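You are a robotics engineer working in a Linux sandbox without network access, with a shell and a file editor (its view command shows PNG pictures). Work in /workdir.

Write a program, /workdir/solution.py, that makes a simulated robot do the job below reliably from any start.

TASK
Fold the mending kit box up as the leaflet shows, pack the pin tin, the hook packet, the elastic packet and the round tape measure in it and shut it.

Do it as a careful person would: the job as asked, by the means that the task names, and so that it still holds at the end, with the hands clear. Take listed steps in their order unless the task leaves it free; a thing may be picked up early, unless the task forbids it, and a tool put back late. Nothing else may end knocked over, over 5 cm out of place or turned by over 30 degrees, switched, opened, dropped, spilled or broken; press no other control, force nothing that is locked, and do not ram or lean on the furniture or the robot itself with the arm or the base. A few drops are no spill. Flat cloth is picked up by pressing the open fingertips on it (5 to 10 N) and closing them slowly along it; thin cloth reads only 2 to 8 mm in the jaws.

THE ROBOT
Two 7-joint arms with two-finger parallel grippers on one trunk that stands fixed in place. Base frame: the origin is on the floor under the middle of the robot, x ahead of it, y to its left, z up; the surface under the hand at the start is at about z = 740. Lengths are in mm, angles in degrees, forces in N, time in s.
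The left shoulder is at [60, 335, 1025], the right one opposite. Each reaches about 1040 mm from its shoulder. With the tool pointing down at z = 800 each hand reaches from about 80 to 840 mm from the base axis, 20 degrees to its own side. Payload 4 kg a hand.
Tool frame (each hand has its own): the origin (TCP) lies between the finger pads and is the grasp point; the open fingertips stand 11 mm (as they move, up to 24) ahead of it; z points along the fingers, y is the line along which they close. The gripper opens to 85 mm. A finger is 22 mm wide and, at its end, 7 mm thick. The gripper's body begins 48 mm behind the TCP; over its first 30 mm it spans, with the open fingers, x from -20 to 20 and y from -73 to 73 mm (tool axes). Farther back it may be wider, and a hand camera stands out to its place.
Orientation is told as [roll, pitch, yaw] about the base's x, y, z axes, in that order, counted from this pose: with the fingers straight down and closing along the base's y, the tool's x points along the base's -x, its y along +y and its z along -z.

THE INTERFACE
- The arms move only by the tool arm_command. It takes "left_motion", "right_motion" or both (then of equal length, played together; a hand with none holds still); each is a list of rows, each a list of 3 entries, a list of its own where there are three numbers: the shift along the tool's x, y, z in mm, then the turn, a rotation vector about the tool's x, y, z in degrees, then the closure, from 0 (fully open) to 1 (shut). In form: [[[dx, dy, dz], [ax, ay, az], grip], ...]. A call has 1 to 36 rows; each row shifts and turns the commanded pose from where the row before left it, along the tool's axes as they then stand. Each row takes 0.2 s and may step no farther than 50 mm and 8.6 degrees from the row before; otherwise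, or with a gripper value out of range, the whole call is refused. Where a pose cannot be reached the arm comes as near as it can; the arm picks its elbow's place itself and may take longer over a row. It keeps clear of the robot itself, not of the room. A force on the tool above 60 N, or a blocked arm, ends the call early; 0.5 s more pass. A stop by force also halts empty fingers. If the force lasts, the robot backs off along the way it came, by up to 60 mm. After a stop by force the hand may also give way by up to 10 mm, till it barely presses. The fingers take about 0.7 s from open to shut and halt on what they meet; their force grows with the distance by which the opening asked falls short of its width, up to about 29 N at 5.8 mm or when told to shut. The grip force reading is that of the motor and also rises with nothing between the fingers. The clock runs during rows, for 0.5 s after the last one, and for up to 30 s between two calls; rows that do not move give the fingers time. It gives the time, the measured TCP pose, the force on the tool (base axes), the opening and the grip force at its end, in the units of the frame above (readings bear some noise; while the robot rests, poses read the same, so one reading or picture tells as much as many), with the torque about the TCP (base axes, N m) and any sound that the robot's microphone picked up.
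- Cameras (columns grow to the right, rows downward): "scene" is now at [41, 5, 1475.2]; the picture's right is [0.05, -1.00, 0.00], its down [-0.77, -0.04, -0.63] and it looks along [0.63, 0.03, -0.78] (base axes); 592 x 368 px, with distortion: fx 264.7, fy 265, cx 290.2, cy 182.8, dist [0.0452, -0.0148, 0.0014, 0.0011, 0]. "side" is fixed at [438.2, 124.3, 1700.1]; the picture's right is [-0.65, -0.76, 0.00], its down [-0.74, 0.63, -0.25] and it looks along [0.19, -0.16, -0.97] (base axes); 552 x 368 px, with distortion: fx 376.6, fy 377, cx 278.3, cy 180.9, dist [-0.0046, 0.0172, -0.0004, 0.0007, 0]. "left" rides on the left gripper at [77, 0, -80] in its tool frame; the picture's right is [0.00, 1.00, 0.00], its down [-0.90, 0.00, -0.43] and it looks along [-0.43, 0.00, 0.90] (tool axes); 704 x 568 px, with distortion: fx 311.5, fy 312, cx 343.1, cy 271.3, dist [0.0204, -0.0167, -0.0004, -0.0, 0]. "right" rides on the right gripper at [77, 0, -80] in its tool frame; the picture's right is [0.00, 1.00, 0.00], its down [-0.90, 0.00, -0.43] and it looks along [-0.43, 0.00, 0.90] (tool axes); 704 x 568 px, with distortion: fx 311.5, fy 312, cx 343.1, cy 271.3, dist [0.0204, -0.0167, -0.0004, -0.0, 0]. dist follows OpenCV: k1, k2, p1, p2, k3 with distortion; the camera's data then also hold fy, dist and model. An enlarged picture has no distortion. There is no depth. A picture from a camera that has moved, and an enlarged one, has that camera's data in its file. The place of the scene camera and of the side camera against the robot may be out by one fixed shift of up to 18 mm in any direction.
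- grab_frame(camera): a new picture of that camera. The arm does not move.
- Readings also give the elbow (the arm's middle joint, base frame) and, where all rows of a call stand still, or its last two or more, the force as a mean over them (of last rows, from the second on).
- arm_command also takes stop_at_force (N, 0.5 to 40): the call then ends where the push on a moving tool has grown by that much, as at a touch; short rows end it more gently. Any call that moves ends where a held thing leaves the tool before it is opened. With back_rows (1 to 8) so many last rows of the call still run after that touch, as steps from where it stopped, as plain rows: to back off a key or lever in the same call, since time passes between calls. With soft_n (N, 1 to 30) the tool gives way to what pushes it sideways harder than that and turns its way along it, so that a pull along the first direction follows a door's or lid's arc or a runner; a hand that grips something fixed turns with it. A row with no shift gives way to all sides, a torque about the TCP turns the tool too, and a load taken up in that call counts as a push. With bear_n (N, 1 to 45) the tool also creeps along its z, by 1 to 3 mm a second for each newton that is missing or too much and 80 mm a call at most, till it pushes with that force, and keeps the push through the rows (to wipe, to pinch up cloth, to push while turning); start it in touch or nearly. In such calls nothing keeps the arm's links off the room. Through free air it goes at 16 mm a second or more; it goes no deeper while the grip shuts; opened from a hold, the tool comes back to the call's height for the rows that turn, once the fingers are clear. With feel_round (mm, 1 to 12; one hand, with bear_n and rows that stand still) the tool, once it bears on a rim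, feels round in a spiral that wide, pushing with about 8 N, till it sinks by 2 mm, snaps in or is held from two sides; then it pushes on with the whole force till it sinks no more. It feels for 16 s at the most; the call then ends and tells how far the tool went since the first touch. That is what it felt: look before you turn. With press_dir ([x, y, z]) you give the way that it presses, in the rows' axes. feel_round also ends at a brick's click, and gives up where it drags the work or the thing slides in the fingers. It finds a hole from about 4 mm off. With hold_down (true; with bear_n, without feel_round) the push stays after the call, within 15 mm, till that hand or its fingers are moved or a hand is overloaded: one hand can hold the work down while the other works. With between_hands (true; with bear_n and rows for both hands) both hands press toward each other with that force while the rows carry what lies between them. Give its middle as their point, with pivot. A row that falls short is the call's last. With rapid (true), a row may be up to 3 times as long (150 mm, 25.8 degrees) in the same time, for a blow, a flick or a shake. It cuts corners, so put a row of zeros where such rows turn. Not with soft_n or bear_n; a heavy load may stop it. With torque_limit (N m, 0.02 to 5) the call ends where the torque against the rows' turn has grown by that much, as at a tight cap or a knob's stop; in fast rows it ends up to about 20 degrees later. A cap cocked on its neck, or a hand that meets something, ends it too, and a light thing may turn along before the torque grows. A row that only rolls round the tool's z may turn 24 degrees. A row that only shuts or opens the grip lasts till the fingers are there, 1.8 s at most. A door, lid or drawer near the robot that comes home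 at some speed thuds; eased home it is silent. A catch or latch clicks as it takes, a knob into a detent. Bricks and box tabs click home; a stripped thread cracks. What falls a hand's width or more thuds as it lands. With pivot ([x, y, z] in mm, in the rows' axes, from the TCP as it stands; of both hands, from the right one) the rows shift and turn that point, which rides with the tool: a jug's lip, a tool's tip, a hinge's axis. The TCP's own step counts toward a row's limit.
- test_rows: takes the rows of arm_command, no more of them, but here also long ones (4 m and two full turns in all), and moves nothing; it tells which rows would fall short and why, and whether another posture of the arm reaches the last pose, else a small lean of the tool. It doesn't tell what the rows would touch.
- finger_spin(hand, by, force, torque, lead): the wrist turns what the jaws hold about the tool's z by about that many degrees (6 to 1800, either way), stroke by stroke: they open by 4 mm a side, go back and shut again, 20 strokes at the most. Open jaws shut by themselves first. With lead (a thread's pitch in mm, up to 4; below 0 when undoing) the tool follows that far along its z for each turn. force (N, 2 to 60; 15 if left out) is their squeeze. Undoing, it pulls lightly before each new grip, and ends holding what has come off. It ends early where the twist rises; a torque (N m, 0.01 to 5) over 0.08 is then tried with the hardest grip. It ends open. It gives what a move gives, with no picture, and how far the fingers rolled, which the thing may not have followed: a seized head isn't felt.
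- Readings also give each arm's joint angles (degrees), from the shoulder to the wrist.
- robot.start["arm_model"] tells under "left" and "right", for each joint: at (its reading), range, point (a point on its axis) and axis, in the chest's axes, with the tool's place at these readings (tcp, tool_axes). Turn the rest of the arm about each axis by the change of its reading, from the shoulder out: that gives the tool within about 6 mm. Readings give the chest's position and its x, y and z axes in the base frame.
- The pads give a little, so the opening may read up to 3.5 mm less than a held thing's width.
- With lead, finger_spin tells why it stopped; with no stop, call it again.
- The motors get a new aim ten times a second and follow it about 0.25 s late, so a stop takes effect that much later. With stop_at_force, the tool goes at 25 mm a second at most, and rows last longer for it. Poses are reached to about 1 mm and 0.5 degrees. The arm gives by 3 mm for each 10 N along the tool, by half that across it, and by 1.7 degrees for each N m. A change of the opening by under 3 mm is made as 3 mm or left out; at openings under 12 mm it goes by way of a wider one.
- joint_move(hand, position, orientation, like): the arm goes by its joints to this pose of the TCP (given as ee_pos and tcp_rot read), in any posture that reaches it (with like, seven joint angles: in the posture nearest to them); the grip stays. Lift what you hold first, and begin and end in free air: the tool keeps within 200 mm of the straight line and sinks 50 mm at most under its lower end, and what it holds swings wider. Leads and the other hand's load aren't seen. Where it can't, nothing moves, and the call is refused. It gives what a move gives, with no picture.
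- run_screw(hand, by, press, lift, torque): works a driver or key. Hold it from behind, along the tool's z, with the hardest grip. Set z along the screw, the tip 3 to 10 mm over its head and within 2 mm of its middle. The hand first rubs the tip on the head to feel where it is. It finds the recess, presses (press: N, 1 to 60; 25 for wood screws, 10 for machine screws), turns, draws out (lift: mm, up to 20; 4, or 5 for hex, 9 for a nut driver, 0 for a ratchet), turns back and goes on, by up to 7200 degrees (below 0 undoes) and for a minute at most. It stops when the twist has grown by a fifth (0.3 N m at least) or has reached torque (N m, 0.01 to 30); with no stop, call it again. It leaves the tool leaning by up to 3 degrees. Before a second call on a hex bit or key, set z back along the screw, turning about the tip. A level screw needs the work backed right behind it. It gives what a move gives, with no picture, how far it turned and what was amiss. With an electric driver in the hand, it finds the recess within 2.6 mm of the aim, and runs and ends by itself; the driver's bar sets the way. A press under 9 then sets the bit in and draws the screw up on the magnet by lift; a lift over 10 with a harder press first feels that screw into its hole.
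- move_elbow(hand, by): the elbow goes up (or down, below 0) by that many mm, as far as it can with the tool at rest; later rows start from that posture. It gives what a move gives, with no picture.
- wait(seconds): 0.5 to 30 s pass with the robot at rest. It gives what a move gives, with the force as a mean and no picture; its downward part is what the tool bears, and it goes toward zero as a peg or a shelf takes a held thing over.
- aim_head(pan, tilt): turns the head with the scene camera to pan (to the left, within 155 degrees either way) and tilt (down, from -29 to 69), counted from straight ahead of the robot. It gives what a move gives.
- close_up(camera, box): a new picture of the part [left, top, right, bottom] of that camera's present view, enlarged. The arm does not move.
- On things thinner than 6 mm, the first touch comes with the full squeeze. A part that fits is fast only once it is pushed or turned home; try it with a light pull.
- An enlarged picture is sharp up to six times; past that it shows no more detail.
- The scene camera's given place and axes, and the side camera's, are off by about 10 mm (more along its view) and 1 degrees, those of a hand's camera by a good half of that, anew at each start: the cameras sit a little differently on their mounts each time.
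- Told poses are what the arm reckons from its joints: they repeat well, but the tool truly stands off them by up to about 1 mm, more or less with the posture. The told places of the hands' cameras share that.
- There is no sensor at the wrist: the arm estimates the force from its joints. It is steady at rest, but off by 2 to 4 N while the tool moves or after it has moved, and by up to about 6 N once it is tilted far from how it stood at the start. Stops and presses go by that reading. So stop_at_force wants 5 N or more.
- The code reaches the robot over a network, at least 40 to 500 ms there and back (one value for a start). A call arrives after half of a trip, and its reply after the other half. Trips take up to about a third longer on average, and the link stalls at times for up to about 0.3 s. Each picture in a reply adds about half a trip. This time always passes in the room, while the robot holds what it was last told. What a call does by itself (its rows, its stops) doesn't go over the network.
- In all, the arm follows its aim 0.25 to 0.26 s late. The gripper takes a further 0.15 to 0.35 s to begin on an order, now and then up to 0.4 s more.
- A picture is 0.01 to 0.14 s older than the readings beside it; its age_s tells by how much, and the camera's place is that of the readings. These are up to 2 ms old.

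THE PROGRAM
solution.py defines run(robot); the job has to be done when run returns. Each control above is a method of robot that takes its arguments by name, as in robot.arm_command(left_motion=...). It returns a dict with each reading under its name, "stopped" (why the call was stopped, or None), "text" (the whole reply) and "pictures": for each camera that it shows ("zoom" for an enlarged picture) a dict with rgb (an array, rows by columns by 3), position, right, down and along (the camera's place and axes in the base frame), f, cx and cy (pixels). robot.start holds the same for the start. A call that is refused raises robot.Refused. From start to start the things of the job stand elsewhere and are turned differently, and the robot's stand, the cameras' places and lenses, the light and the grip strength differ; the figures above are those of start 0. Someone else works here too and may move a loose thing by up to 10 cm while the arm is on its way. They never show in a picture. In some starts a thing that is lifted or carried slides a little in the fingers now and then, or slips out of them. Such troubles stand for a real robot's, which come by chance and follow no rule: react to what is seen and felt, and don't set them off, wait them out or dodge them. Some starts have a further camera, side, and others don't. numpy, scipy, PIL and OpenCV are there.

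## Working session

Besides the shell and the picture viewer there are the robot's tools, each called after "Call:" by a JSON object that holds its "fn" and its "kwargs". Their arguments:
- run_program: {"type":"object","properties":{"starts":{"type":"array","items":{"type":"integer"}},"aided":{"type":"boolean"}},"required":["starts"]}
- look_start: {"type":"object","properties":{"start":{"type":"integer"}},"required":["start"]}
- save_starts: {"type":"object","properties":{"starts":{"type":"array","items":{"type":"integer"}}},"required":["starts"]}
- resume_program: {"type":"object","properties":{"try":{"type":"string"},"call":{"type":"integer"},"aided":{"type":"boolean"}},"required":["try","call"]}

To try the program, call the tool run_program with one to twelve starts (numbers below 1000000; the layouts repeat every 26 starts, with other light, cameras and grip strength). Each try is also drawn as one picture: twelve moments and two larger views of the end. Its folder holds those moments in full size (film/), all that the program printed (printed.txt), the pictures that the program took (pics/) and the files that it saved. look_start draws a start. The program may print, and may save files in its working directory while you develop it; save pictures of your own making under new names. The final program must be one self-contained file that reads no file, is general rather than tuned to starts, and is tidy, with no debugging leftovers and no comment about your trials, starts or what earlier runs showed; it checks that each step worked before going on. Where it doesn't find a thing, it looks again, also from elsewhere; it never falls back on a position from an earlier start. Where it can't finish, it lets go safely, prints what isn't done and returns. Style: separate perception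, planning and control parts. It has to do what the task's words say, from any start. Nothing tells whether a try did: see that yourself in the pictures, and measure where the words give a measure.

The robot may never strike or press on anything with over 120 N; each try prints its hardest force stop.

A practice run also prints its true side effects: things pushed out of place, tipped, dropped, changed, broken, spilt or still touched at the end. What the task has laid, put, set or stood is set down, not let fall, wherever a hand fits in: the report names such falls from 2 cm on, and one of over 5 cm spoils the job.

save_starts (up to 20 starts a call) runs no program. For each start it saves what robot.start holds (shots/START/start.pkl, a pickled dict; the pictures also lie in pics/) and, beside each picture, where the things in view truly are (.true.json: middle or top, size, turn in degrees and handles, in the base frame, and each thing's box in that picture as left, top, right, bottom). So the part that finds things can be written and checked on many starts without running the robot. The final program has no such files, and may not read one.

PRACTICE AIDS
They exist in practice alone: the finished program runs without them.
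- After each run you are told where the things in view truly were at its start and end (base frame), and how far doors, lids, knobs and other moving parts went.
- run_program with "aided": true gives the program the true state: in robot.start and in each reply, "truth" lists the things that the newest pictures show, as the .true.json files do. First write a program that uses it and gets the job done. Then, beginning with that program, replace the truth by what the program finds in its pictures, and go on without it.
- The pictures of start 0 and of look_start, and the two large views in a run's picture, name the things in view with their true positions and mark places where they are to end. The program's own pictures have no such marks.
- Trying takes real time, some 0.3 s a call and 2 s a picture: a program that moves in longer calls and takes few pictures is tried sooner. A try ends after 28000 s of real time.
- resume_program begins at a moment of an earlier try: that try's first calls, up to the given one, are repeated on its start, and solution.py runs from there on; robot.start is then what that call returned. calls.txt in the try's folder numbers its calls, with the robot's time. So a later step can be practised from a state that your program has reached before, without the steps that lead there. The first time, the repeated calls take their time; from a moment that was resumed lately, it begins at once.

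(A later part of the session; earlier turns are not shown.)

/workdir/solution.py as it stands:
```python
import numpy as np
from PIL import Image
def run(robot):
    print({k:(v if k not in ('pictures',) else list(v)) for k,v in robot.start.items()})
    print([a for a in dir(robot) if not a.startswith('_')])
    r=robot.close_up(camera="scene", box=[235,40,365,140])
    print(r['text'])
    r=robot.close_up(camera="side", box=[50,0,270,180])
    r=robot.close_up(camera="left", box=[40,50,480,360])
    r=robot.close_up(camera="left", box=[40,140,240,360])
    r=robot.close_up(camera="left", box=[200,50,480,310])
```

View /workdir/runs/002_start0/pics/001_zoom.png

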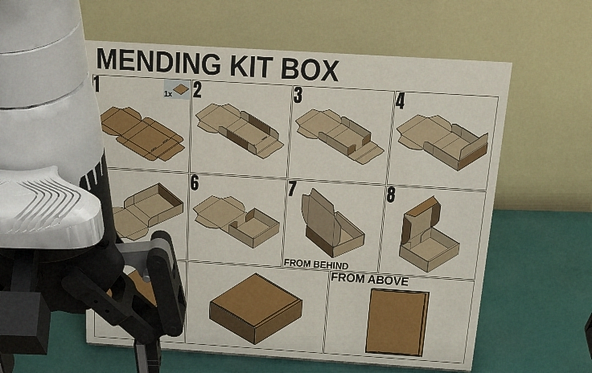

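View /workdir/runs/002_start0/pics/002_zoom.png

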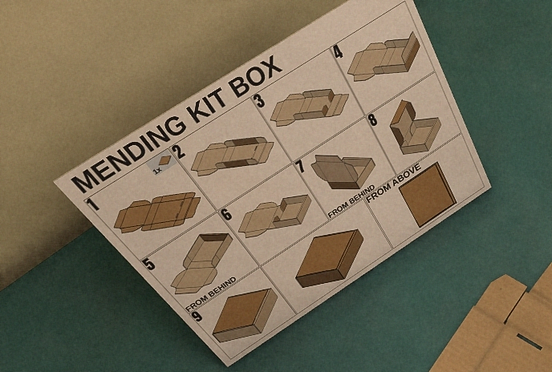

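View /workdir/runs/002_start0/pics/003_zoom.png

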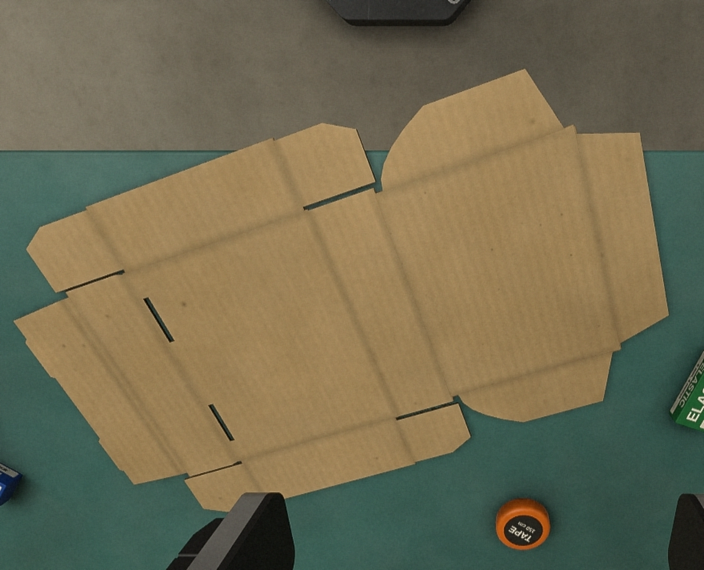

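View /workdir/runs/002_start0/film.png

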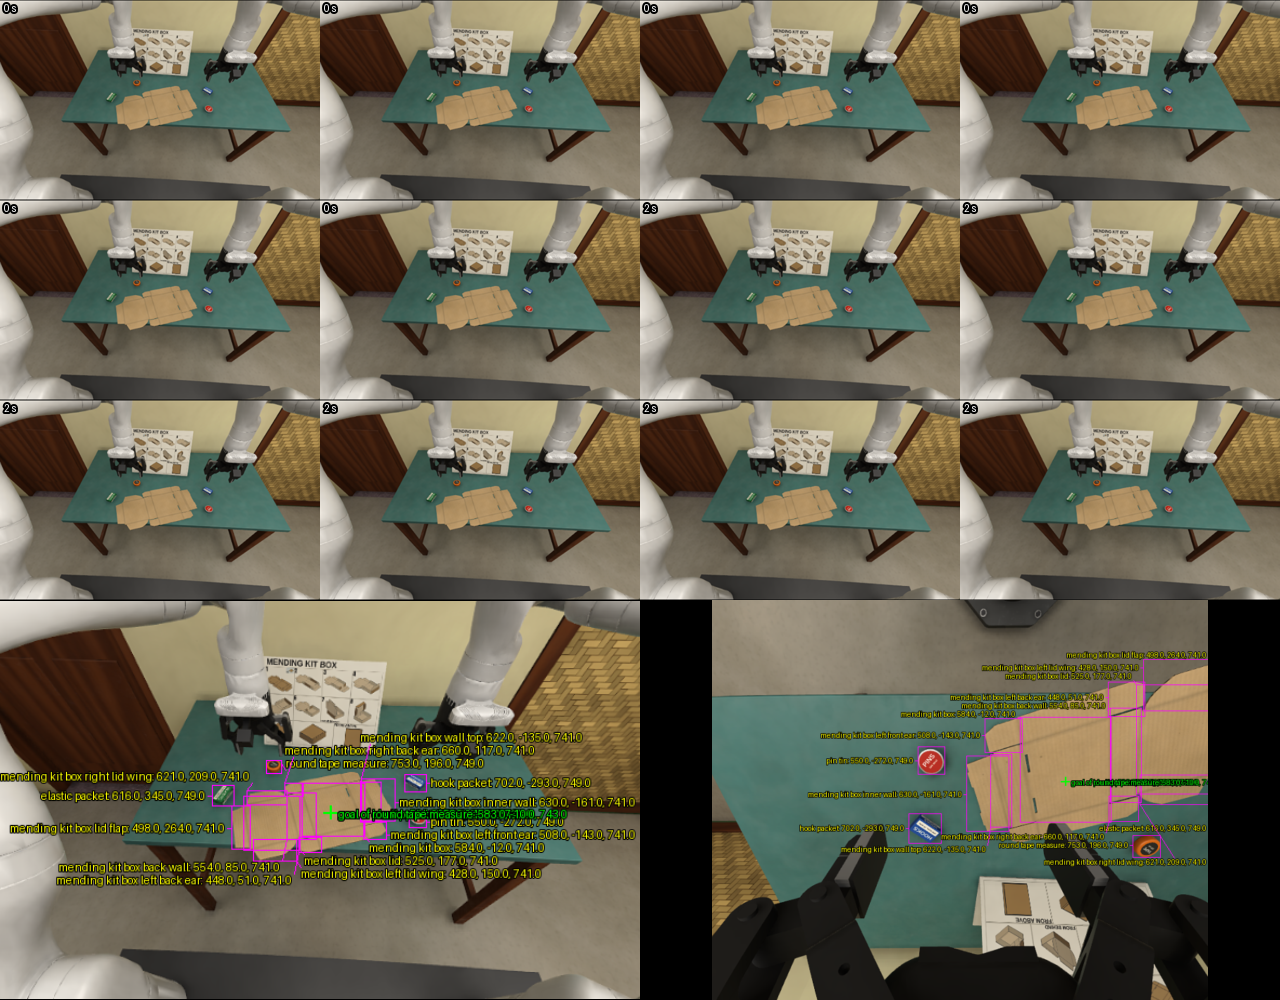

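```bash
cd /workdir; mkdir -p tmp; cat > tmp/ov.py <<'EOF'
import pickle, json, numpy as np, glob
from PIL import Image
ims=[]
for s in range(20):
    d=pickle.load(open(f'shots/{s}/start.pkl','rb'))
    th={}
    for f in glob.glob(f'shots/{s}/pics/*.true.json'):
        for t in json.load(open(f))['things']: th[t['name']]=t
    b=th['mending kit box']
    print(s, list(d['pictures']), b['centre'], b['size'], b['yaw'], th['mending kit box inside']['size'], d['left_ee_pos'], d['right_ee_pos'], d['chest position'], d['head pan, tilt'])
    print('    ', [(n,t['centre'],t['size'],t['yaw']) for n,t in th.items() if 'mending' not in n])
    ims.append(Image.fromarray(d['pictures']['scene']['rgb']).resize((592,368)))
for k in range(2):
    W=Image.new('RGB',(592*3,368*4))
    for i,im in enumerate(ims[k*12:k*12+12]): W.paste(im,((i%3)*592,(i//3)*368))
    W.save(f'tmp/ov{k}.png')
EOF
python3 tmp/ov.py
```

```text
0 ['scene', 'right', 'left', 'side'] [584.0, -12.0, 741.0] [173.0, 153.0, 3.0] 17.0 [146.0, 116.0] [518.7, 162.2, 1039.6] [495.0, -224.2, 1051.1] [-0.0, 0.0, 1024.8] [2.9, 50.8]
     [('pin tin', [550.0, -272.0, 749.0], [48.0, 48.0, 18.0], 139.0), ('hook packet', [702.0, -293.0, 749.0], [56.0, 38.0, 18.0], -131.0), ('elastic packet', [616.0, 345.0, 749.0], [66.0, 36.0, 18.0], 161.0), ('round tape measure', [753.0, 196.0, 749.0], [50.0, 50.0, 18.0], -124.0)]
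1 ['scene', 'right', 'left', 'side'] [617.0, -52.0, 741.0] [173.0, 153.0, 3.0] -21.0 [146.0, 116.0] [497.8, 218.5, 1038.8] [504.7, -201.4, 976.4] [0.1, 0.1, 1024.7] [3.4, 51.5]
     [('pin tin', [711.0, -424.0, 749.0], [48.0, 48.0, 18.0], 163.0), ('hook packet', [617.0, -340.0, 749.0], [56.0, 38.0, 18.0], -67.0), ('elastic packet', [664.0, 423.0, 749.0], [66.0, 36.0, 18.0], 170.0), ('round tape measure', [516.0, 314.0, 749.0], [50.0, 50.0, 18.0], 159.0)]
2 ['scene', 'right', 'left', 'side'] [486.0, 184.0, 741.0] [173.0, 153.0, 3.0] -168.0 [146.0, 116.0] [481.0, 536.9, 990.9] [374.4, -35.1, 1056.4] [-0.0, 0.1, 1024.7] [15.0, 58.7]
     [('pin tin', [477.0, -202.0, 749.0], [48.0, 48.0, 18.0], 44.0), ('hook packet', [391.0, -173.0, 749.0], [56.0, 38.0, 18.0], 32.0), ('elastic packet', [479.0, 552.0, 749.0], [66.0, 36.0, 18.0], -17.0), ('round tape measure', [509.0, 468.0, 749.0], [50.0, 50.0, 18.0], -111.0)]
3 ['scene', 'right', 'left', 'side'] [538.0, -55.0, 741.0] [173.0, 153.0, 3.0] -16.0 [146.0, 116.0] [439.9, 134.5, 1068.1] [519.0, -362.6, 1023.8] [0.1, 0.0, 1024.9] [-8.3, 57.4]
     [('pin tin', [467.0, -328.0, 749.0], [48.0, 48.0, 18.0], -101.0), ('hook packet', [446.0, -484.0, 749.0], [56.0, 38.0, 18.0], -32.0), ('elastic packet', [411.0, 231.0, 749.0], [66.0, 36.0, 18.0], 18.0), ('round tape measure', [447.0, 329.0, 749.0], [50.0, 50.0, 18.0], 24.0)]
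4 ['scene', 'right', 'left', 'side'] [566.0, 155.0, 741.0] [173.0, 153.0, 3.0] -180.0 [146.0, 116.0] [455.7, 296.0, 1061.9] [373.1, -46.9, 1053.2] [-0.1, -0.0, 1024.9] [14.3, 51.4]
     [('pin tin', [696.0, -175.0, 749.0], [48.0, 48.0, 18.0], -166.0), ('hook packet', [717.0, -265.0, 749.0], [56.0, 38.0, 18.0], 105.0), ('elastic packet', [620.0, 424.0, 749.0], [66.0, 36.0, 18.0], 35.0), ('round tape measure', [584.0, 538.0, 749.0], [50.0, 50.0, 18.0], 101.0)]
5 ['scene', 'right', 'left', 'side'] [637.0, -14.0, 741.0] [173.0, 153.0, 3.0] -5.0 [146.0, 116.0] [516.3, 169.6, 1000.7] [511.0, -186.1, 1026.7] [0.0, -0.0, 1024.8] [1.0, 47.4]
     [('pin tin', [602.0, -258.0, 749.0], [48.0, 48.0, 18.0], -34.0), ('hook packet', [667.0, -460.0, 749.0], [56.0, 38.0, 18.0], -80.0), ('elastic packet', [668.0, 456.0, 749.0], [66.0, 36.0, 18.0], 99.0), ('round tape measure', [865.0, 251.0, 749.0], [50.0, 50.0, 18.0], -25.0)]
6 ['scene', 'right', 'left', 'side'] [631.0, -171.0, 741.0] [173.0, 153.0, 3.0] -4.0 [146.0, 116.0] [542.3, 42.2, 1063.5] [520.8, -349.4, 985.6] [0.0, 0.2, 1024.8] [-6.6, 55.0]
     [('pin tin', [506.0, -395.0, 749.0], [48.0, 48.0, 18.0], -82.0), ('hook packet', [601.0, -462.0, 749.0], [56.0, 38.0, 18.0], 117.0), ('elastic packet', [451.0, 77.0, 749.0], [66.0, 36.0, 18.0], 169.0), ('round tape measure', [575.0, 248.0, 749.0], [50.0, 50.0, 18.0], 78.0)]
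7 ['scene', 'right', 'left', 'side'] [589.0, 69.0, 741.0] [173.0, 153.0, 3.0] -142.0 [146.0, 116.0] [482.5, 249.2, 1032.8] [510.9, -184.4, 1049.5] [0.0, -0.1, 1024.6] [2.5, 49.9]
     [('pin tin', [776.0, -447.0, 749.0], [48.0, 48.0, 18.0], -173.0), ('hook packet', [852.0, -282.0, 749.0], [56.0, 38.0, 18.0], 168.0), ('elastic packet', [501.0, 393.0, 749.0], [66.0, 36.0, 18.0], 150.0), ('round tape measure', [785.0, 262.0, 749.0], [50.0, 50.0, 18.0], 60.0)]
8 ['scene', 'right', 'left', 'side'] [623.0, -4.0, 741.0] [173.0, 153.0, 3.0] 154.0 [146.0, 116.0] [398.2, 659.8, 1004.3] [532.8, -280.7, 988.3] [0.2, 0.0, 1024.7] [-4.8, 51.9]
     [('pin tin', [685.0, -283.0, 749.0], [48.0, 48.0, 18.0], -125.0), ('hook packet', [574.0, -396.0, 749.0], [56.0, 38.0, 18.0], -52.0), ('elastic packet', [690.0, 319.0, 749.0], [66.0, 36.0, 18.0], 54.0), ('round tape measure', [763.0, 433.0, 749.0], [50.0, 50.0, 18.0], 93.0)]
9 ['scene', 'right', 'left', 'side'] [635.0, -80.0, 741.0] [173.0, 153.0, 3.0] 8.0 [146.0, 116.0] [511.5, 183.5, 995.2] [475.2, -264.3, 1077.7] [-0.0, -0.0, 1024.7] [-5.9, 51.2]
     [('pin tin', [566.0, -427.0, 749.0], [48.0, 48.0, 18.0], 24.0), ('hook packet', [663.0, -427.0, 749.0], [56.0, 38.0, 18.0], 63.0), ('elastic packet', [637.0, 421.0, 749.0], [66.0, 36.0, 18.0], 148.0), ('round tape measure', [868.0, 250.0, 749.0], [50.0, 50.0, 18.0], 24.0)]
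10 ['scene', 'right', 'left', 'side'] [544.0, -30.0, 741.0] [173.0, 153.0, 3.0] 20.0 [146.0, 116.0] [488.0, 239.3, 1016.8] [488.5, -238.4, 1028.9] [-0.1, 0.1, 1024.7] [11.6, 58.3]
     [('pin tin', [542.0, -299.0, 749.0], [48.0, 48.0, 18.0], -5.0), ('hook packet', [445.0, -334.0, 749.0], [56.0, 38.0, 18.0], 146.0), ('elastic packet', [742.0, 497.0, 749.0], [66.0, 36.0, 18.0], 140.0), ('round tape measure', [629.0, 323.0, 749.0], [50.0, 50.0, 18.0], -171.0)]
11 ['scene', 'right', 'left', 'side'] [573.0, -63.0, 741.0] [173.0, 153.0, 3.0] 31.0 [146.0, 116.0] [487.0, 240.9, 1075.3] [507.5, -196.1, 1022.4] [-0.1, -0.1, 1024.8] [3.1, 64.3]
     [('pin tin', [522.0, -297.0, 749.0], [48.0, 48.0, 18.0], 115.0), ('hook packet', [733.0, -288.0, 749.0], [56.0, 38.0, 18.0], 138.0), ('elastic packet', [473.0, 438.0, 749.0], [66.0, 36.0, 18.0], -67.0), ('round tape measure', [656.0, 226.0, 749.0], [50.0, 50.0, 18.0], -57.0)]
12 ['scene', 'right', 'left', 'side'] [604.0, 60.0, 741.0] [173.0, 153.0, 3.0] 10.0 [146.0, 116.0] [520.4, 303.5, 1020.8] [454.3, -72.9, 1034.5] [-0.0, 0.0, 1024.7] [0.8, 47.1]
     [('pin tin', [401.0, -24.0, 749.0], [48.0, 48.0, 18.0], 120.0), ('hook packet', [705.0, -347.0, 749.0], [56.0, 38.0, 18.0], -35.0), ('elastic packet', [386.0, 276.0, 749.0], [66.0, 36.0, 18.0], 62.0), ('round tape measure', [415.0, 483.0, 749.0], [50.0, 50.0, 18.0], 124.0)]
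13 ['scene', 'right', 'left', 'side'] [617.0, -32.0, 741.0] [173.0, 153.0, 3.0] -6.0 [146.0, 116.0] [496.6, 219.9, 996.6] [500.9, -210.3, 1040.7] [0.0, -0.1, 1024.7] [-8.7, 61.3]
     [('pin tin', [652.0, -316.0, 749.0], [48.0, 48.0, 18.0], 123.0), ('hook packet', [566.0, -393.0, 749.0], [56.0, 38.0, 18.0], 125.0), ('elastic packet', [663.0, 450.0, 749.0], [66.0, 36.0, 18.0], -4.0), ('round tape measure', [564.0, 334.0, 749.0], [50.0, 50.0, 18.0], -19.0)]
14 ['scene', 'right', 'left', 'side'] [621.0, 58.0, 741.0] [173.0, 153.0, 3.0] 166.0 [146.0, 116.0] [480.7, 255.0, 1011.9] [500.4, -212.3, 1055.0] [0.0, 0.0, 1024.8] [-2.7, 50.5]
     [('pin tin', [609.0, -307.0, 749.0], [48.0, 48.0, 18.0], 61.0), ('hook packet', [735.0, -240.0, 749.0], [56.0, 38.0, 18.0], 128.0), ('elastic packet', [791.0, 282.0, 749.0], [66.0, 36.0, 18.0], -34.0), ('round tape measure', [644.0, 375.0, 749.0], [50.0, 50.0, 18.0], -56.0)]
15 ['scene', 'right', 'left', 'side'] [627.0, -116.0, 741.0] [173.0, 153.0, 3.0] 9.0 [146.0, 116.0] [518.1, 164.4, 1031.6] [511.7, -184.1, 1014.6] [-0.1, 0.1, 1024.9] [3.9, 50.0]
     [('pin tin', [834.0, -135.0, 749.0], [48.0, 48.0, 18.0], -23.0), ('hook packet', [616.0, -407.0, 749.0], [56.0, 38.0, 18.0], 77.0), ('elastic packet', [601.0, 437.0, 749.0], [66.0, 36.0, 18.0], -30.0), ('round tape measure', [631.0, 306.0, 749.0], [50.0, 50.0, 18.0], -162.0)]
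16 ['scene', 'right', 'left', 'side'] [602.0, -92.0, 741.0] [173.0, 153.0, 3.0] 11.0 [146.0, 116.0] [521.8, 150.2, 1013.3] [451.2, -303.0, 1035.6] [-0.2, 0.1, 1024.8] [0.6, 55.6]
     [('pin tin', [425.0, -279.0, 749.0], [48.0, 48.0, 18.0], 60.0), ('hook packet', [559.0, -412.0, 749.0], [56.0, 38.0, 18.0], -43.0), ('elastic packet', [561.0, 340.0, 749.0], [66.0, 36.0, 18.0], 126.0), ('round tape measure', [434.0, 266.0, 749.0], [50.0, 50.0, 18.0], 175.0)]
17 ['scene', 'right', 'left', 'side'] [646.0, 76.0, 741.0] [173.0, 153.0, 3.0] -12.0 [146.0, 116.0] [288.1, 593.3, 1052.1] [431.0, -160.7, 1053.4] [-0.0, 0.1, 1025.0] [-1.5, 45.9]
     [('pin tin', [569.0, -191.0, 749.0], [48.0, 48.0, 18.0], -22.0), ('hook packet', [672.0, -341.0, 749.0], [56.0, 38.0, 18.0], 31.0), ('elastic packet', [766.0, 426.0, 749.0], [66.0, 36.0, 18.0], -121.0), ('round tape measure', [856.0, 333.0, 749.0], [50.0, 50.0, 18.0], -48.0)]
18 ['scene', 'right', 'left', 'side'] [604.0, 21.0, 741.0] [173.0, 153.0, 3.0] 34.0 [146.0, 116.0] [494.2, 224.4, 979.4] [441.4, -127.3, 1057.7] [-0.1, -0.1, 1024.8] [0.8, 51.5]
     [('pin tin', [554.0, -251.0, 749.0], [48.0, 48.0, 18.0], -57.0), ('hook packet', [737.0, -201.0, 749.0], [56.0, 38.0, 18.0], -72.0), ('elastic packet', [629.0, 371.0, 749.0], [66.0, 36.0, 18.0], 154.0), ('round tape measure', [525.0, 374.0, 749.0], [50.0, 50.0, 18.0], 179.0)]
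19 ['scene', 'right', 'left', 'side'] [567.0, 6.0, 741.0] [173.0, 153.0, 3.0] -4.0 [146.0, 116.0] [492.0, 229.8, 1040.5] [501.3, -210.7, 1052.9] [-0.0, -0.2, 1024.9] [4.3, 52.3]
     [('pin tin', [607.0, -267.0, 749.0], [48.0, 48.0, 18.0], -136.0), ('hook packet', [570.0, -367.0, 749.0], [56.0, 38.0, 18.0], -100.0), ('elastic packet', [680.0, 417.0, 749.0], [66.0, 36.0, 18.0], -139.0), ('round tape measure', [546.0, 451.0, 749.0], [50.0, 50.0, 18.0], 98.0)]
```

View /workdir/tmp/ov0.png

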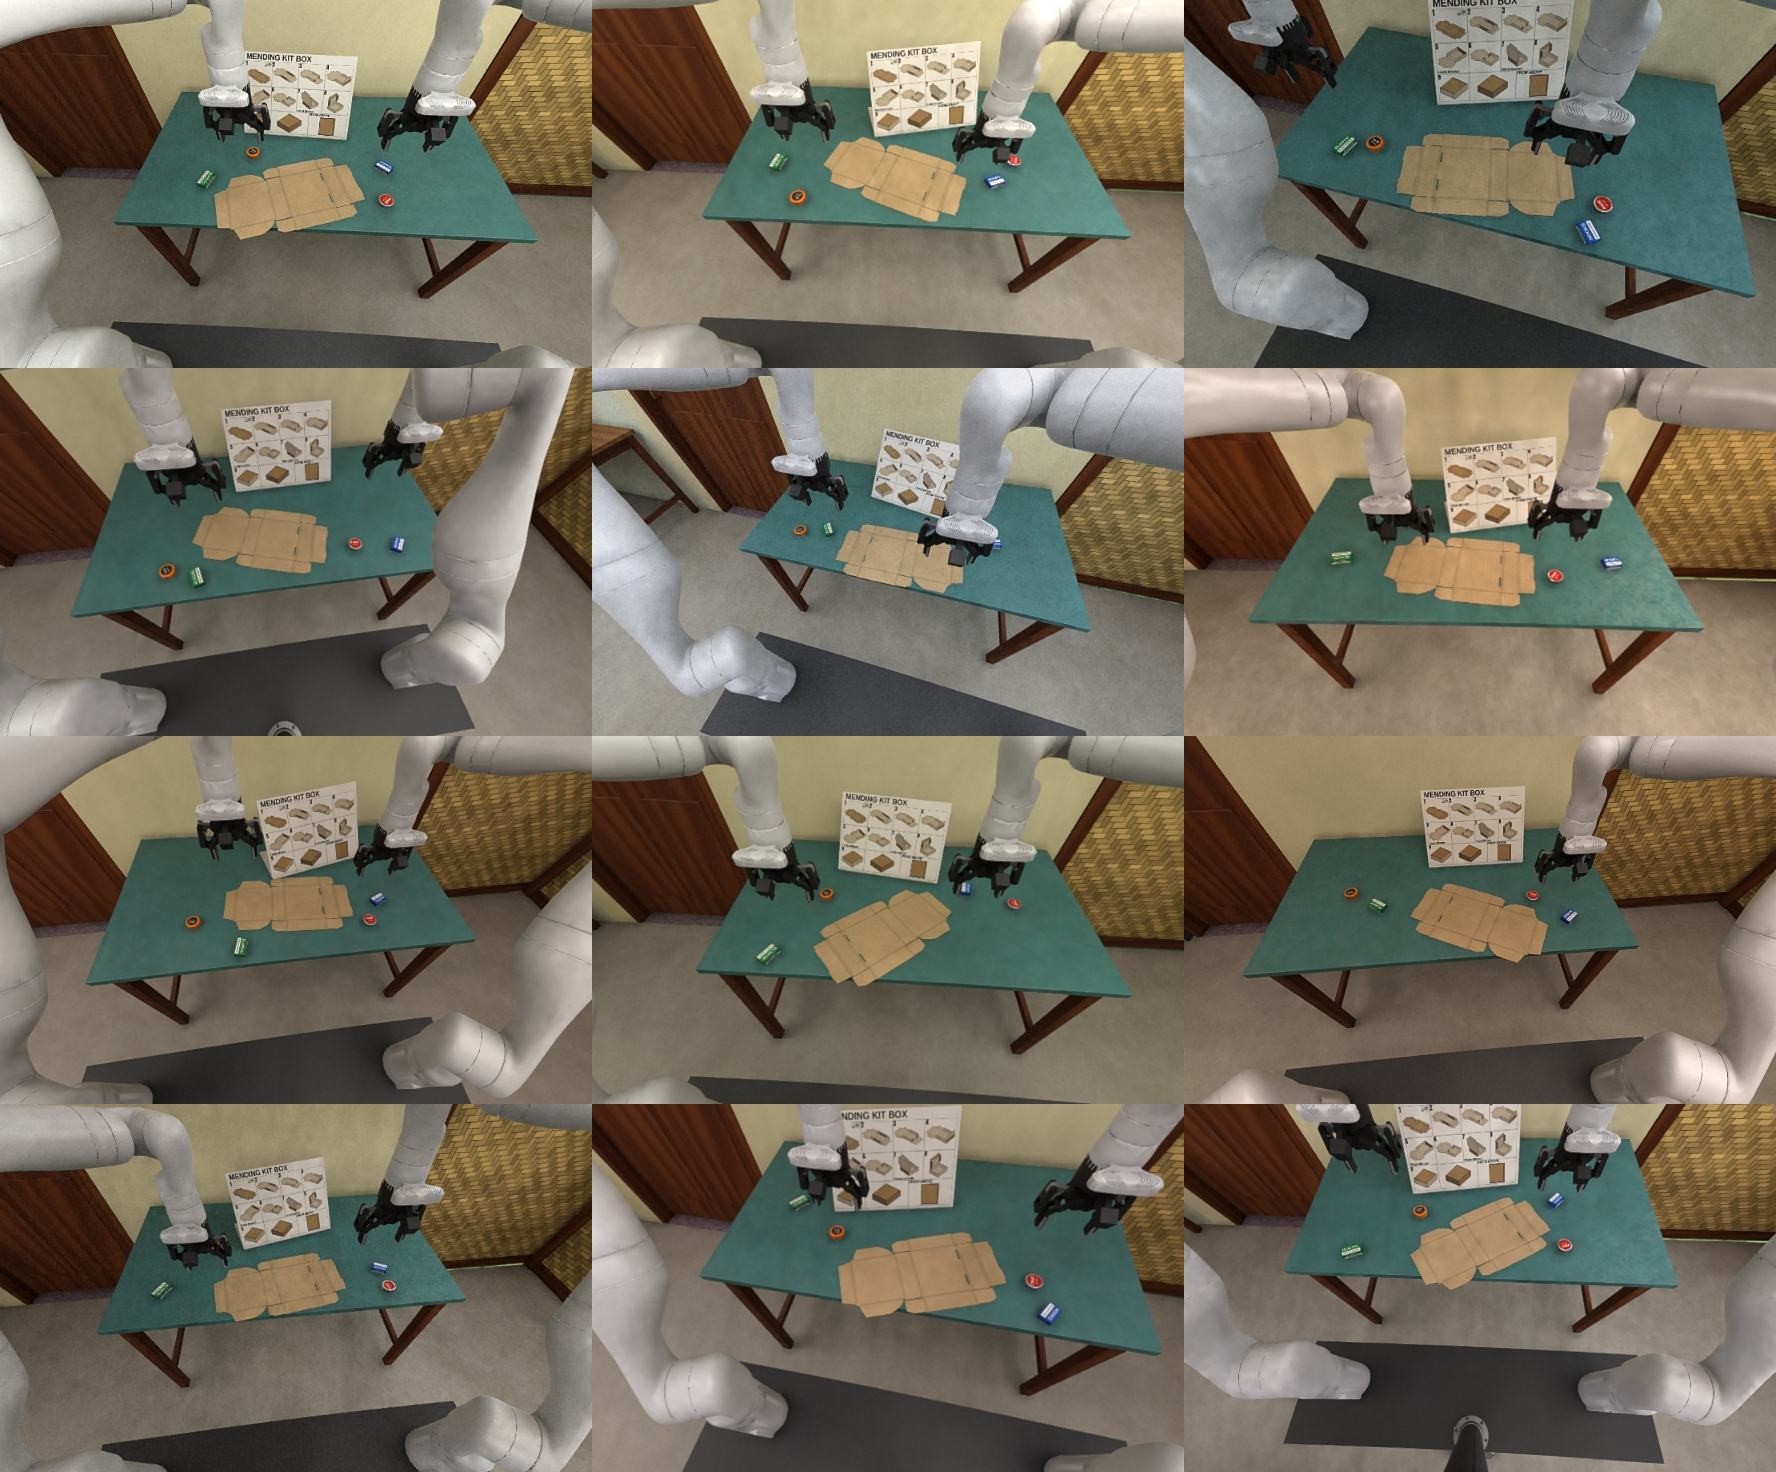

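```bash
cd /workdir; cat > lib0.py <<'EOF'
import numpy as np, cv2, pickle
from scipy.spatial.transform import Rotation as Rot
R0=np.diag([-1.,1.,-1.])
def rpy2R(r): return Rot.from_euler('xyz',r,degrees=True).as_matrix()@R0
def R2rpy(R): return Rot.from_matrix(R@R0.T).as_euler('xyz',degrees=True)
def rot(axis,deg):
    a=np.array(axis,float); return Rot.from_rotvec(a/np.linalg.norm(a)*np.radians(deg)).as_matrix()
class Bot:
    def __init__(s,robot):
        s.r=robot; s.last=robot.start
        s.p={h:np.array(robot.start[h+'_ee_pos']) for h in('left','right')}
        s.R={h:rpy2R(robot.start[h+'_tcp_rot']) for h in('left','right')}
        s.g={h:0. for h in s.p}
    def rows(s,h,p,R,g,n=None,v=45.,w=8.):
        p0,R0_=s.p[h],s.R[h]
        rv=Rot.from_matrix(R0_.T@R).as_rotvec()
        if n is None: n=max(1,int(np.ceil(max(np.linalg.norm(p-p0)/v,np.degrees(np.linalg.norm(rv))/w))))
        out=[];Rc=R0_
        for i in range(n):
            out.append([(Rc.T@(p-p0)/n).tolist(),np.degrees(rv/n).tolist(),float(g)])
            Rc=Rc@Rot.from_rotvec(rv/n).as_matrix()
        return out
    def go(s,h,p=None,R=None,g=None,v=45.,w=8.,**kw):
        p=s.p[h] if p is None else np.array(p,float); R=s.R[h] if R is None else R; g=s.g[h] if g is None else g
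        rows=s.rows(h,p,R,g,v=v,w=w)
        for i in range(0,len(rows),36):
            s.last=s.r.arm_command(**{h+'_motion':rows[i:i+36]},**kw)
        s.p[h],s.R[h],s.g[h]=p,R,g
        print(h,'goal',np.round(p,1),'got',s.last[h+'_ee_pos'],s.last[h+'_tcp_rot'],s.last[h+'_ft_force'],s.last['stopped'],list(s.last['pictures']))
        if s.last['stopped']:
            s.p[h]=np.array(s.last[h+'_ee_pos']); s.R[h]=rpy2R(s.last[h+'_tcp_rot'])
        return s.last
EOF
cat lib0.py > solution.py; cat >> solution.py <<'EOF'
def run(robot):
    b=Bot(robot)
    b.go('right',[450,-400,1100])
    # leaflet
    r=b.go('left',[660,60,1000],rot([0,1,0],-35)@R0)
    print(r['text'])
    robot.grab_frame(camera='left')
    robot.close_up(camera='left',box=[150,60,550,380])
    # blank from straight above
    b.go('left',[560,40,1040],rot([0,1,0],25.5)@R0)
    robot.grab_frame(camera='left')
    b.go('left',[600,40,1060],R0)
    robot.grab_frame(camera='left')
    robot.grab_frame(camera='scene')
EOF
```

```text
(no output)
```

Call:
{"fn": "run_program", "kwargs": {"starts": [5]}}

```text
start 5: the program ran to its end; ended at 7 s after 9 calls; force stops 0; side effects: none; picture: runs/003_start5/film.png
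truly, at the start (base frame, mm): mending kit box middle [637.0, -14.0, 741.0], turned -5.0 degrees; pin tin middle [602.0, -258.0, 749.0], turned -34.0 degrees; mending kit box inside top [637.0, -12.0, 743.0], turned -5.0 degrees; hook packet middle [667.0, -460.0, 749.0], turned -80.0 degrees; elastic packet middle [668.0, 456.0, 749.0], turned 99.0 degrees; round tape measure middle [865.0, 251.0, 749.0], turned -25.0 degrees; mending kit box left lid wing middle [555.0, 195.0, 741.0], turned to 0.0 degrees (shut 90.0, open 0.0); mending kit box left back ear middle [536.0, 96.0, 741.0], turned to 0.0 degrees (shut 90.0, open 0.0); mending kit box lid middle [655.0, 182.0, 741.0], turned to 0.0 degrees (shut 90.0, open 0.0); mending kit box left front ear middle [517.0, -106.0, 741.0], turned to -0.0 degrees (shut 90.0, open 0.0); mending kit box back wall middle [646.0, 87.0, 741.0], turned to -0.0 degrees (shut 90.0, open 0.0); mending kit box inner wall middle [623.0, -170.0, 741.0], turned to 0.0 degrees (shut 90.0, open 0.0); mending kit box wall top middle [625.0, -143.0, 741.0], turned to -0.0 degrees (shut 90.0, open 0.0); mending kit box left side middle [526.0, -4.0, 741.0], turned to 0.0 degrees (shut 90.0, open 0.0); mending kit box lid flap middle [664.0, 273.0, 741.0], turned to 0.0 degrees (shut 90.0, open 0.0); mending kit box front wall middle [628.0, -115.0, 741.0], turned to -0.0 degrees (shut 90.0, open 0.0)
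truly, at the end (base frame, mm): mending kit box middle [637.0, -14.0, 741.0], turned -5.0 degrees; pin tin middle [602.0, -258.0, 749.0], turned -34.0 degrees; mending kit box inside top [637.0, -12.0, 743.0], turned -5.0 degrees; hook packet middle [667.0, -460.0, 749.0], turned -80.0 degrees; elastic packet middle [668.0, 456.0, 749.0], turned 99.0 degrees; round tape measure middle [865.0, 251.0, 749.0], turned -25.0 degrees; mending kit box back wall middle [646.0, 87.0, 741.0], turned to -0.0 degrees (shut 90.0, open 0.0); mending kit box left back ear middle [536.0, 96.0, 741.0], turned to 0.0 degrees (shut 90.0, open 0.0); mending kit box left side middle [526.0, -4.0, 741.0], turned to 0.0 degrees (shut 90.0, open 0.0); mending kit box lid middle [655.0, 182.0, 741.0], turned to 0.0 degrees (shut 90.0, open 0.0); mending kit box right back ear middle [757.0, 76.0, 741.0], turned to 0.0 degrees (shut 90.0, open 0.0); mending kit box right side middle [748.0, -24.0, 741.0], turned to 0.0 degrees (shut 90.0, open 0.0); mending kit box front wall middle [628.0, -115.0, 741.0], turned to -0.0 degrees (shut 90.0, open 0.0); mending kit box left lid wing middle [555.0, 195.0, 741.0], turned to 0.0 degrees (shut 90.0, open 0.0); mending kit box left front ear middle [517.0, -106.0, 741.0], turned to -0.0 degrees (shut 90.0, open 0.0); mending kit box wall top middle [625.0, -143.0, 741.0], turned to -0.0 degrees (shut 90.0, open 0.0)
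truly, parts that move: mending kit box left lid wing turns from 90 (shut) to 0 (open) degrees: 0 at the start, 0 to 0 on the way, 0 at the end; mending kit box left back ear turns from 90 (shut) to 0 (open) degrees: 0 at the start, 0 to 0 on the way, 0 at the end; mending kit box lid turns from 90 (shut) to 0 (open) degrees: 0 at the start, 0 to 0 on the way, 0 at the end; mending kit box left front ear turns from 90 (shut) to 0 (open) degrees: -0 at the start, -0 to -0 on the way, -0 at the end; mending kit box back wall turns from 90 (shut) to 0 (open) degrees: -0 at the start, -0 to -0 on the way, -0 at the end; mending kit box inner wall turns from 90 (shut) to 0 (open) degrees: 0 at the start, 0 to 0 on the way, 0 at the end; mending kit box wall top turns from 90 (shut) to 0 (open) degrees: -0 at the start, -0 to -0 on the way, -0 at the end; mending kit box left side turns from 90 (shut) to 0 (open) degrees: 0 at the start, 0 to 0 on the way, 0 at the end
right goal [ 450. -400. 1100.] got [450.0, -399.5, 1100.7] [0.2, -0.4, 0.0] [0.3, -1.5, -0.5] None []
left goal [ 660.   60. 1000.] got [660.3, 60.2, 999.5] [0.2, -34.9, 0.1] [-1.9, 1.1, 0.8] None []
time: 3.4
left_ee_pos: [660.3, 60.2, 999.5]
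left_tcp_rot: [0.2, -34.9, 0.1]
left_ft_force: [-1.9, 1.1, 0.8]
left_wrist_torque: [-0.15, -0.22, -0.19]
left_gripper_width: 85.2
left_gripper_force: 0.0
left_joint angles: [21.6, 32.5, -17.8, 83.1, 43.7, 43.5, 118.8]
left_elbow: [271.1, 252.0, 1380.8]
right_ee_pos: [449.8, -399.9, 1100.5]
right_tcp_rot: [0.0, -0.2, 0.0]
right_ft_force: [1.8, -0.6, 0.2]
right_wrist_torque: [0.2, 0.1, -0.07]
right_gripper_width: 85.2
right_gripper_force: 0.1
right_joint angles: [-49.5, 18.3, -54.7, 82.5, 14.9, 86.6, 175.3]
right_elbow: [136.1, -432.0, 1426.2]
left joints allow a turn about the tool's z of: [60.0, -360.0]
chest position: [0.0, -0.0, 1024.8]
chest axes: [[1.0, 0.0, 0.0], [0.0, 1.0, 0.0], [0.0, 0.0, 1.0]]
head pan, tilt: [1.0, 47.4]
left goal [ 560.   40. 1040.] got [578.4, 44.5, 1032.7] [-0.2, 14.0, -0.3] [-0.4, 0.5, -1.9] None []
left goal [ 600.   40. 1060.] got [613.6, 44.5, 1059.9] [0.0, -11.3, -0.1] [-1.6, 0.0, -0.9] None []
```

```bash
cd /workdir; ls runs/003_start5/pics; cat runs/003_start5/calls.txt
```

```text
000_left.json
000_left.png
000_right.json
000_right.png
000_scene.json
000_scene.png
000_side.json
000_side.png
003_left.json
003_left.png
004_zoom.json
004_zoom.png
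007_left.json
007_left.png
009_left.json
009_left.png
010_scene.json
010_scene.png
1 1.8 s arm_command
2 3.4 s arm_command
3 3.5 s grab_frame
4 3.6 s close_up
5 5.7 s arm_command
6 5.8 s grab_frame
7 7.2 s arm_command
8 7.2 s grab_frame
9 7.4 s grab_frame
```

View /workdir/runs/003_start5/pics/002_zoom.png

```text
The path /workdir/runs/003_start5/pics/002_zoom.png does not exist. Please provide a valid path.
```

View /workdir/runs/003_start5/pics/004_zoom.png

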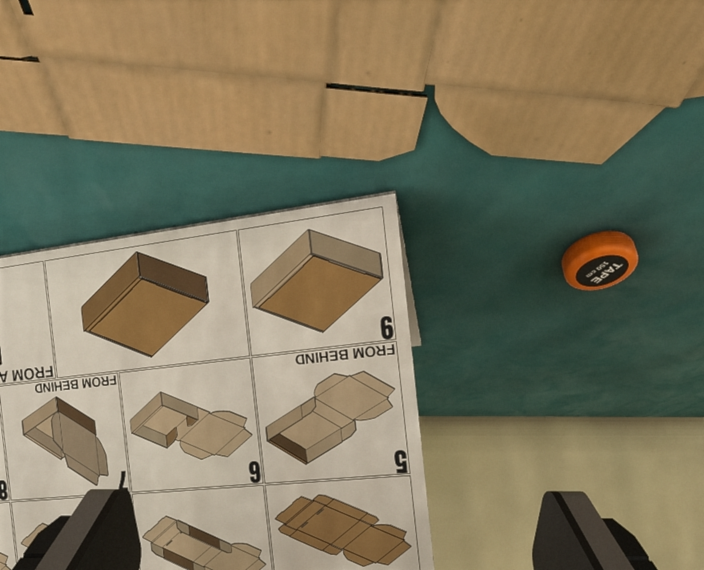

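View /workdir/runs/003_start5/pics/007_left.png

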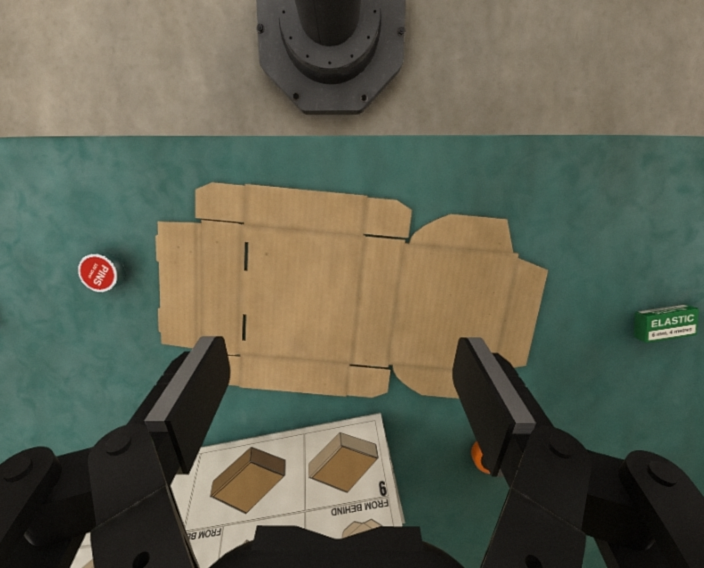

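```bash
cd /workdir; cat lib0.py > solution.py; cat >> solution.py <<'EOF'
def run(robot):
    b=Bot(robot)
    b.go('right',[450,-400,1100])
    r=b.go('left',[680,0,1020],rot([0,1,0],-55)@R0)
    robot.grab_frame(camera='left')
    robot.close_up(camera='left',box=[200,130,480,350])
    b.go('left',[690,40,1000],R0)
    robot.grab_frame(camera='left')
    robot.close_up(camera='left',box=[90,30,590,350])
    robot.close_up(camera='left',box=[100,60,360,340])
    robot.close_up(camera='left',box=[330,60,590,340])
    b.go('left',[450,400,1100],R0)
    robot.close_up(camera='scene',box=[250,60,390,170])
    robot.close_up(camera='scene',box=[255,80,325,130])
    robot.close_up(camera='scene',box=[305,80,375,130])
EOF
```

```text
(no output)
```

Call:
{"fn": "run_program", "kwargs": {"starts": [5]}}

```text
start 5: the program ran to its end; ended at 11 s after 13 calls; force stops 0; side effects: none; picture: runs/004_start5/film.png
truly, at the start (base frame, mm): mending kit box middle [637.0, -14.0, 741.0], turned -5.0 degrees; pin tin middle [602.0, -258.0, 749.0], turned -34.0 degrees; mending kit box inside top [637.0, -12.0, 743.0], turned -5.0 degrees; hook packet middle [667.0, -460.0, 749.0], turned -80.0 degrees; elastic packet middle [668.0, 456.0, 749.0], turned 99.0 degrees; round tape measure middle [865.0, 251.0, 749.0], turned -25.0 degrees; mending kit box left lid wing middle [555.0, 195.0, 741.0], turned to 0.0 degrees (shut 90.0, open 0.0); mending kit box left back ear middle [536.0, 96.0, 741.0], turned to 0.0 degrees (shut 90.0, open 0.0); mending kit box lid middle [655.0, 182.0, 741.0], turned to 0.0 degrees (shut 90.0, open 0.0); mending kit box left front ear middle [517.0, -106.0, 741.0], turned to -0.0 degrees (shut 90.0, open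 0.0); mending kit box back wall middle [646.0, 87.0, 741.0], turned to -0.0 degrees (shut 90.0, open 0.0); mending kit box inner wall middle [623.0, -170.0, 741.0], turned to 0.0 degrees (shut 90.0, open 0.0); mending kit box wall top middle [625.0, -143.0, 741.0], turned to -0.0 degrees (shut 90.0, open 0.0); mending kit box left side middle [526.0, -4.0, 741.0], turned to 0.0 degrees (shut 90.0, open 0.0); mending kit box lid flap middle [664.0, 273.0, 741.0], turned to 0.0 degrees (shut 90.0, open 0.0); mending kit box front wall middle [628.0, -115.0, 741.0], turned to -0.0 degrees (shut 90.0, open 0.0)
truly, at the end (base frame, mm): mending kit box middle [637.0, -14.0, 741.0], turned -5.0 degrees; pin tin middle [602.0, -258.0, 749.0], turned -34.0 degrees; mending kit box inside top [637.0, -12.0, 743.0], turned -5.0 degrees; hook packet middle [667.0, -460.0, 749.0], turned -80.0 degrees; elastic packet middle [668.0, 456.0, 749.0], turned 99.0 degrees; round tape measure middle [865.0, 251.0, 749.0], turned -25.0 degrees; mending kit box left lid wing middle [555.0, 195.0, 741.0], turned to 0.0 degrees (shut 90.0, open 0.0); mending kit box lid flap middle [664.0, 273.0, 741.0], turned to 0.0 degrees (shut 90.0, open 0.0)
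truly, parts that move: mending kit box left lid wing turns from 90 (shut) to 0 (open) degrees: 0 at the start, 0 to 0 on the way, 0 at the end; mending kit box left back ear turns from 90 (shut) to 0 (open) degrees: 0 at the start, 0 to 0 on the way, 0 at the end; mending kit box lid turns from 90 (shut) to 0 (open) degrees: 0 at the start, 0 to 0 on the way, 0 at the end; mending kit box left front ear turns from 90 (shut) to 0 (open) degrees: -0 at the start, -0 to -0 on the way, -0 at the end; mending kit box back wall turns from 90 (shut) to 0 (open) degrees: -0 at the start, -0 to -0 on the way, -0 at the end; mending kit box inner wall turns from 90 (shut) to 0 (open) degrees: 0 at the start, 0 to 0 on the way, 0 at the end; mending kit box wall top turns from 90 (shut) to 0 (open) degrees: -0 at the start, -0 to -0 on the way, -0 at the end; mending kit box left side turns from 90 (shut) to 0 (open) degrees: 0 at the start, 0 to 0 on the way, 0 at the end
right goal [ 450. -400. 1100.] got [450.0, -399.5, 1100.7] [0.2, -0.4, 0.0] [0.3, -1.5, -0.5] None []
left goal [ 680.    0. 1020.] got [679.7, -0.1, 1019.1] [0.0, -54.9, 0.0] [-2.4, 1.3, 2.4] None []
left goal [ 690.   40. 1000.] got [688.6, 38.5, 1000.8] [-0.1, -3.1, -0.1] [-1.0, -0.1, -0.1] None []
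left goal [ 450.  400. 1100.] got [443.5, 398.9, 1087.2] [0.0, -3.3, -0.1] [-1.1, 0.4, -0.1] None []
```

```bash
cd /workdir; ls runs/004_start5/pics | grep png; python3 -c "
from PIL import Image
import glob
f=sorted(glob.glob('runs/004_start5/pics/*zoom.png'))
Image.open(f[0]).rotate(180).resize((1408,1106),Image.LANCZOS).save('tmp/a.png')
print([Image.open(x).size for x in f])
"
```

```text
000_left.png
000_right.png
000_scene.png
000_side.png
003_left.png
004_zoom.png
007_left.png
008_zoom.png
009_zoom.png
010_zoom.png
012_zoom.png
013_zoom.png
014_zoom.png
[(704, 570), (704, 570), (704, 570), (704, 570), (592, 373), (592, 373), (592, 373)]
```

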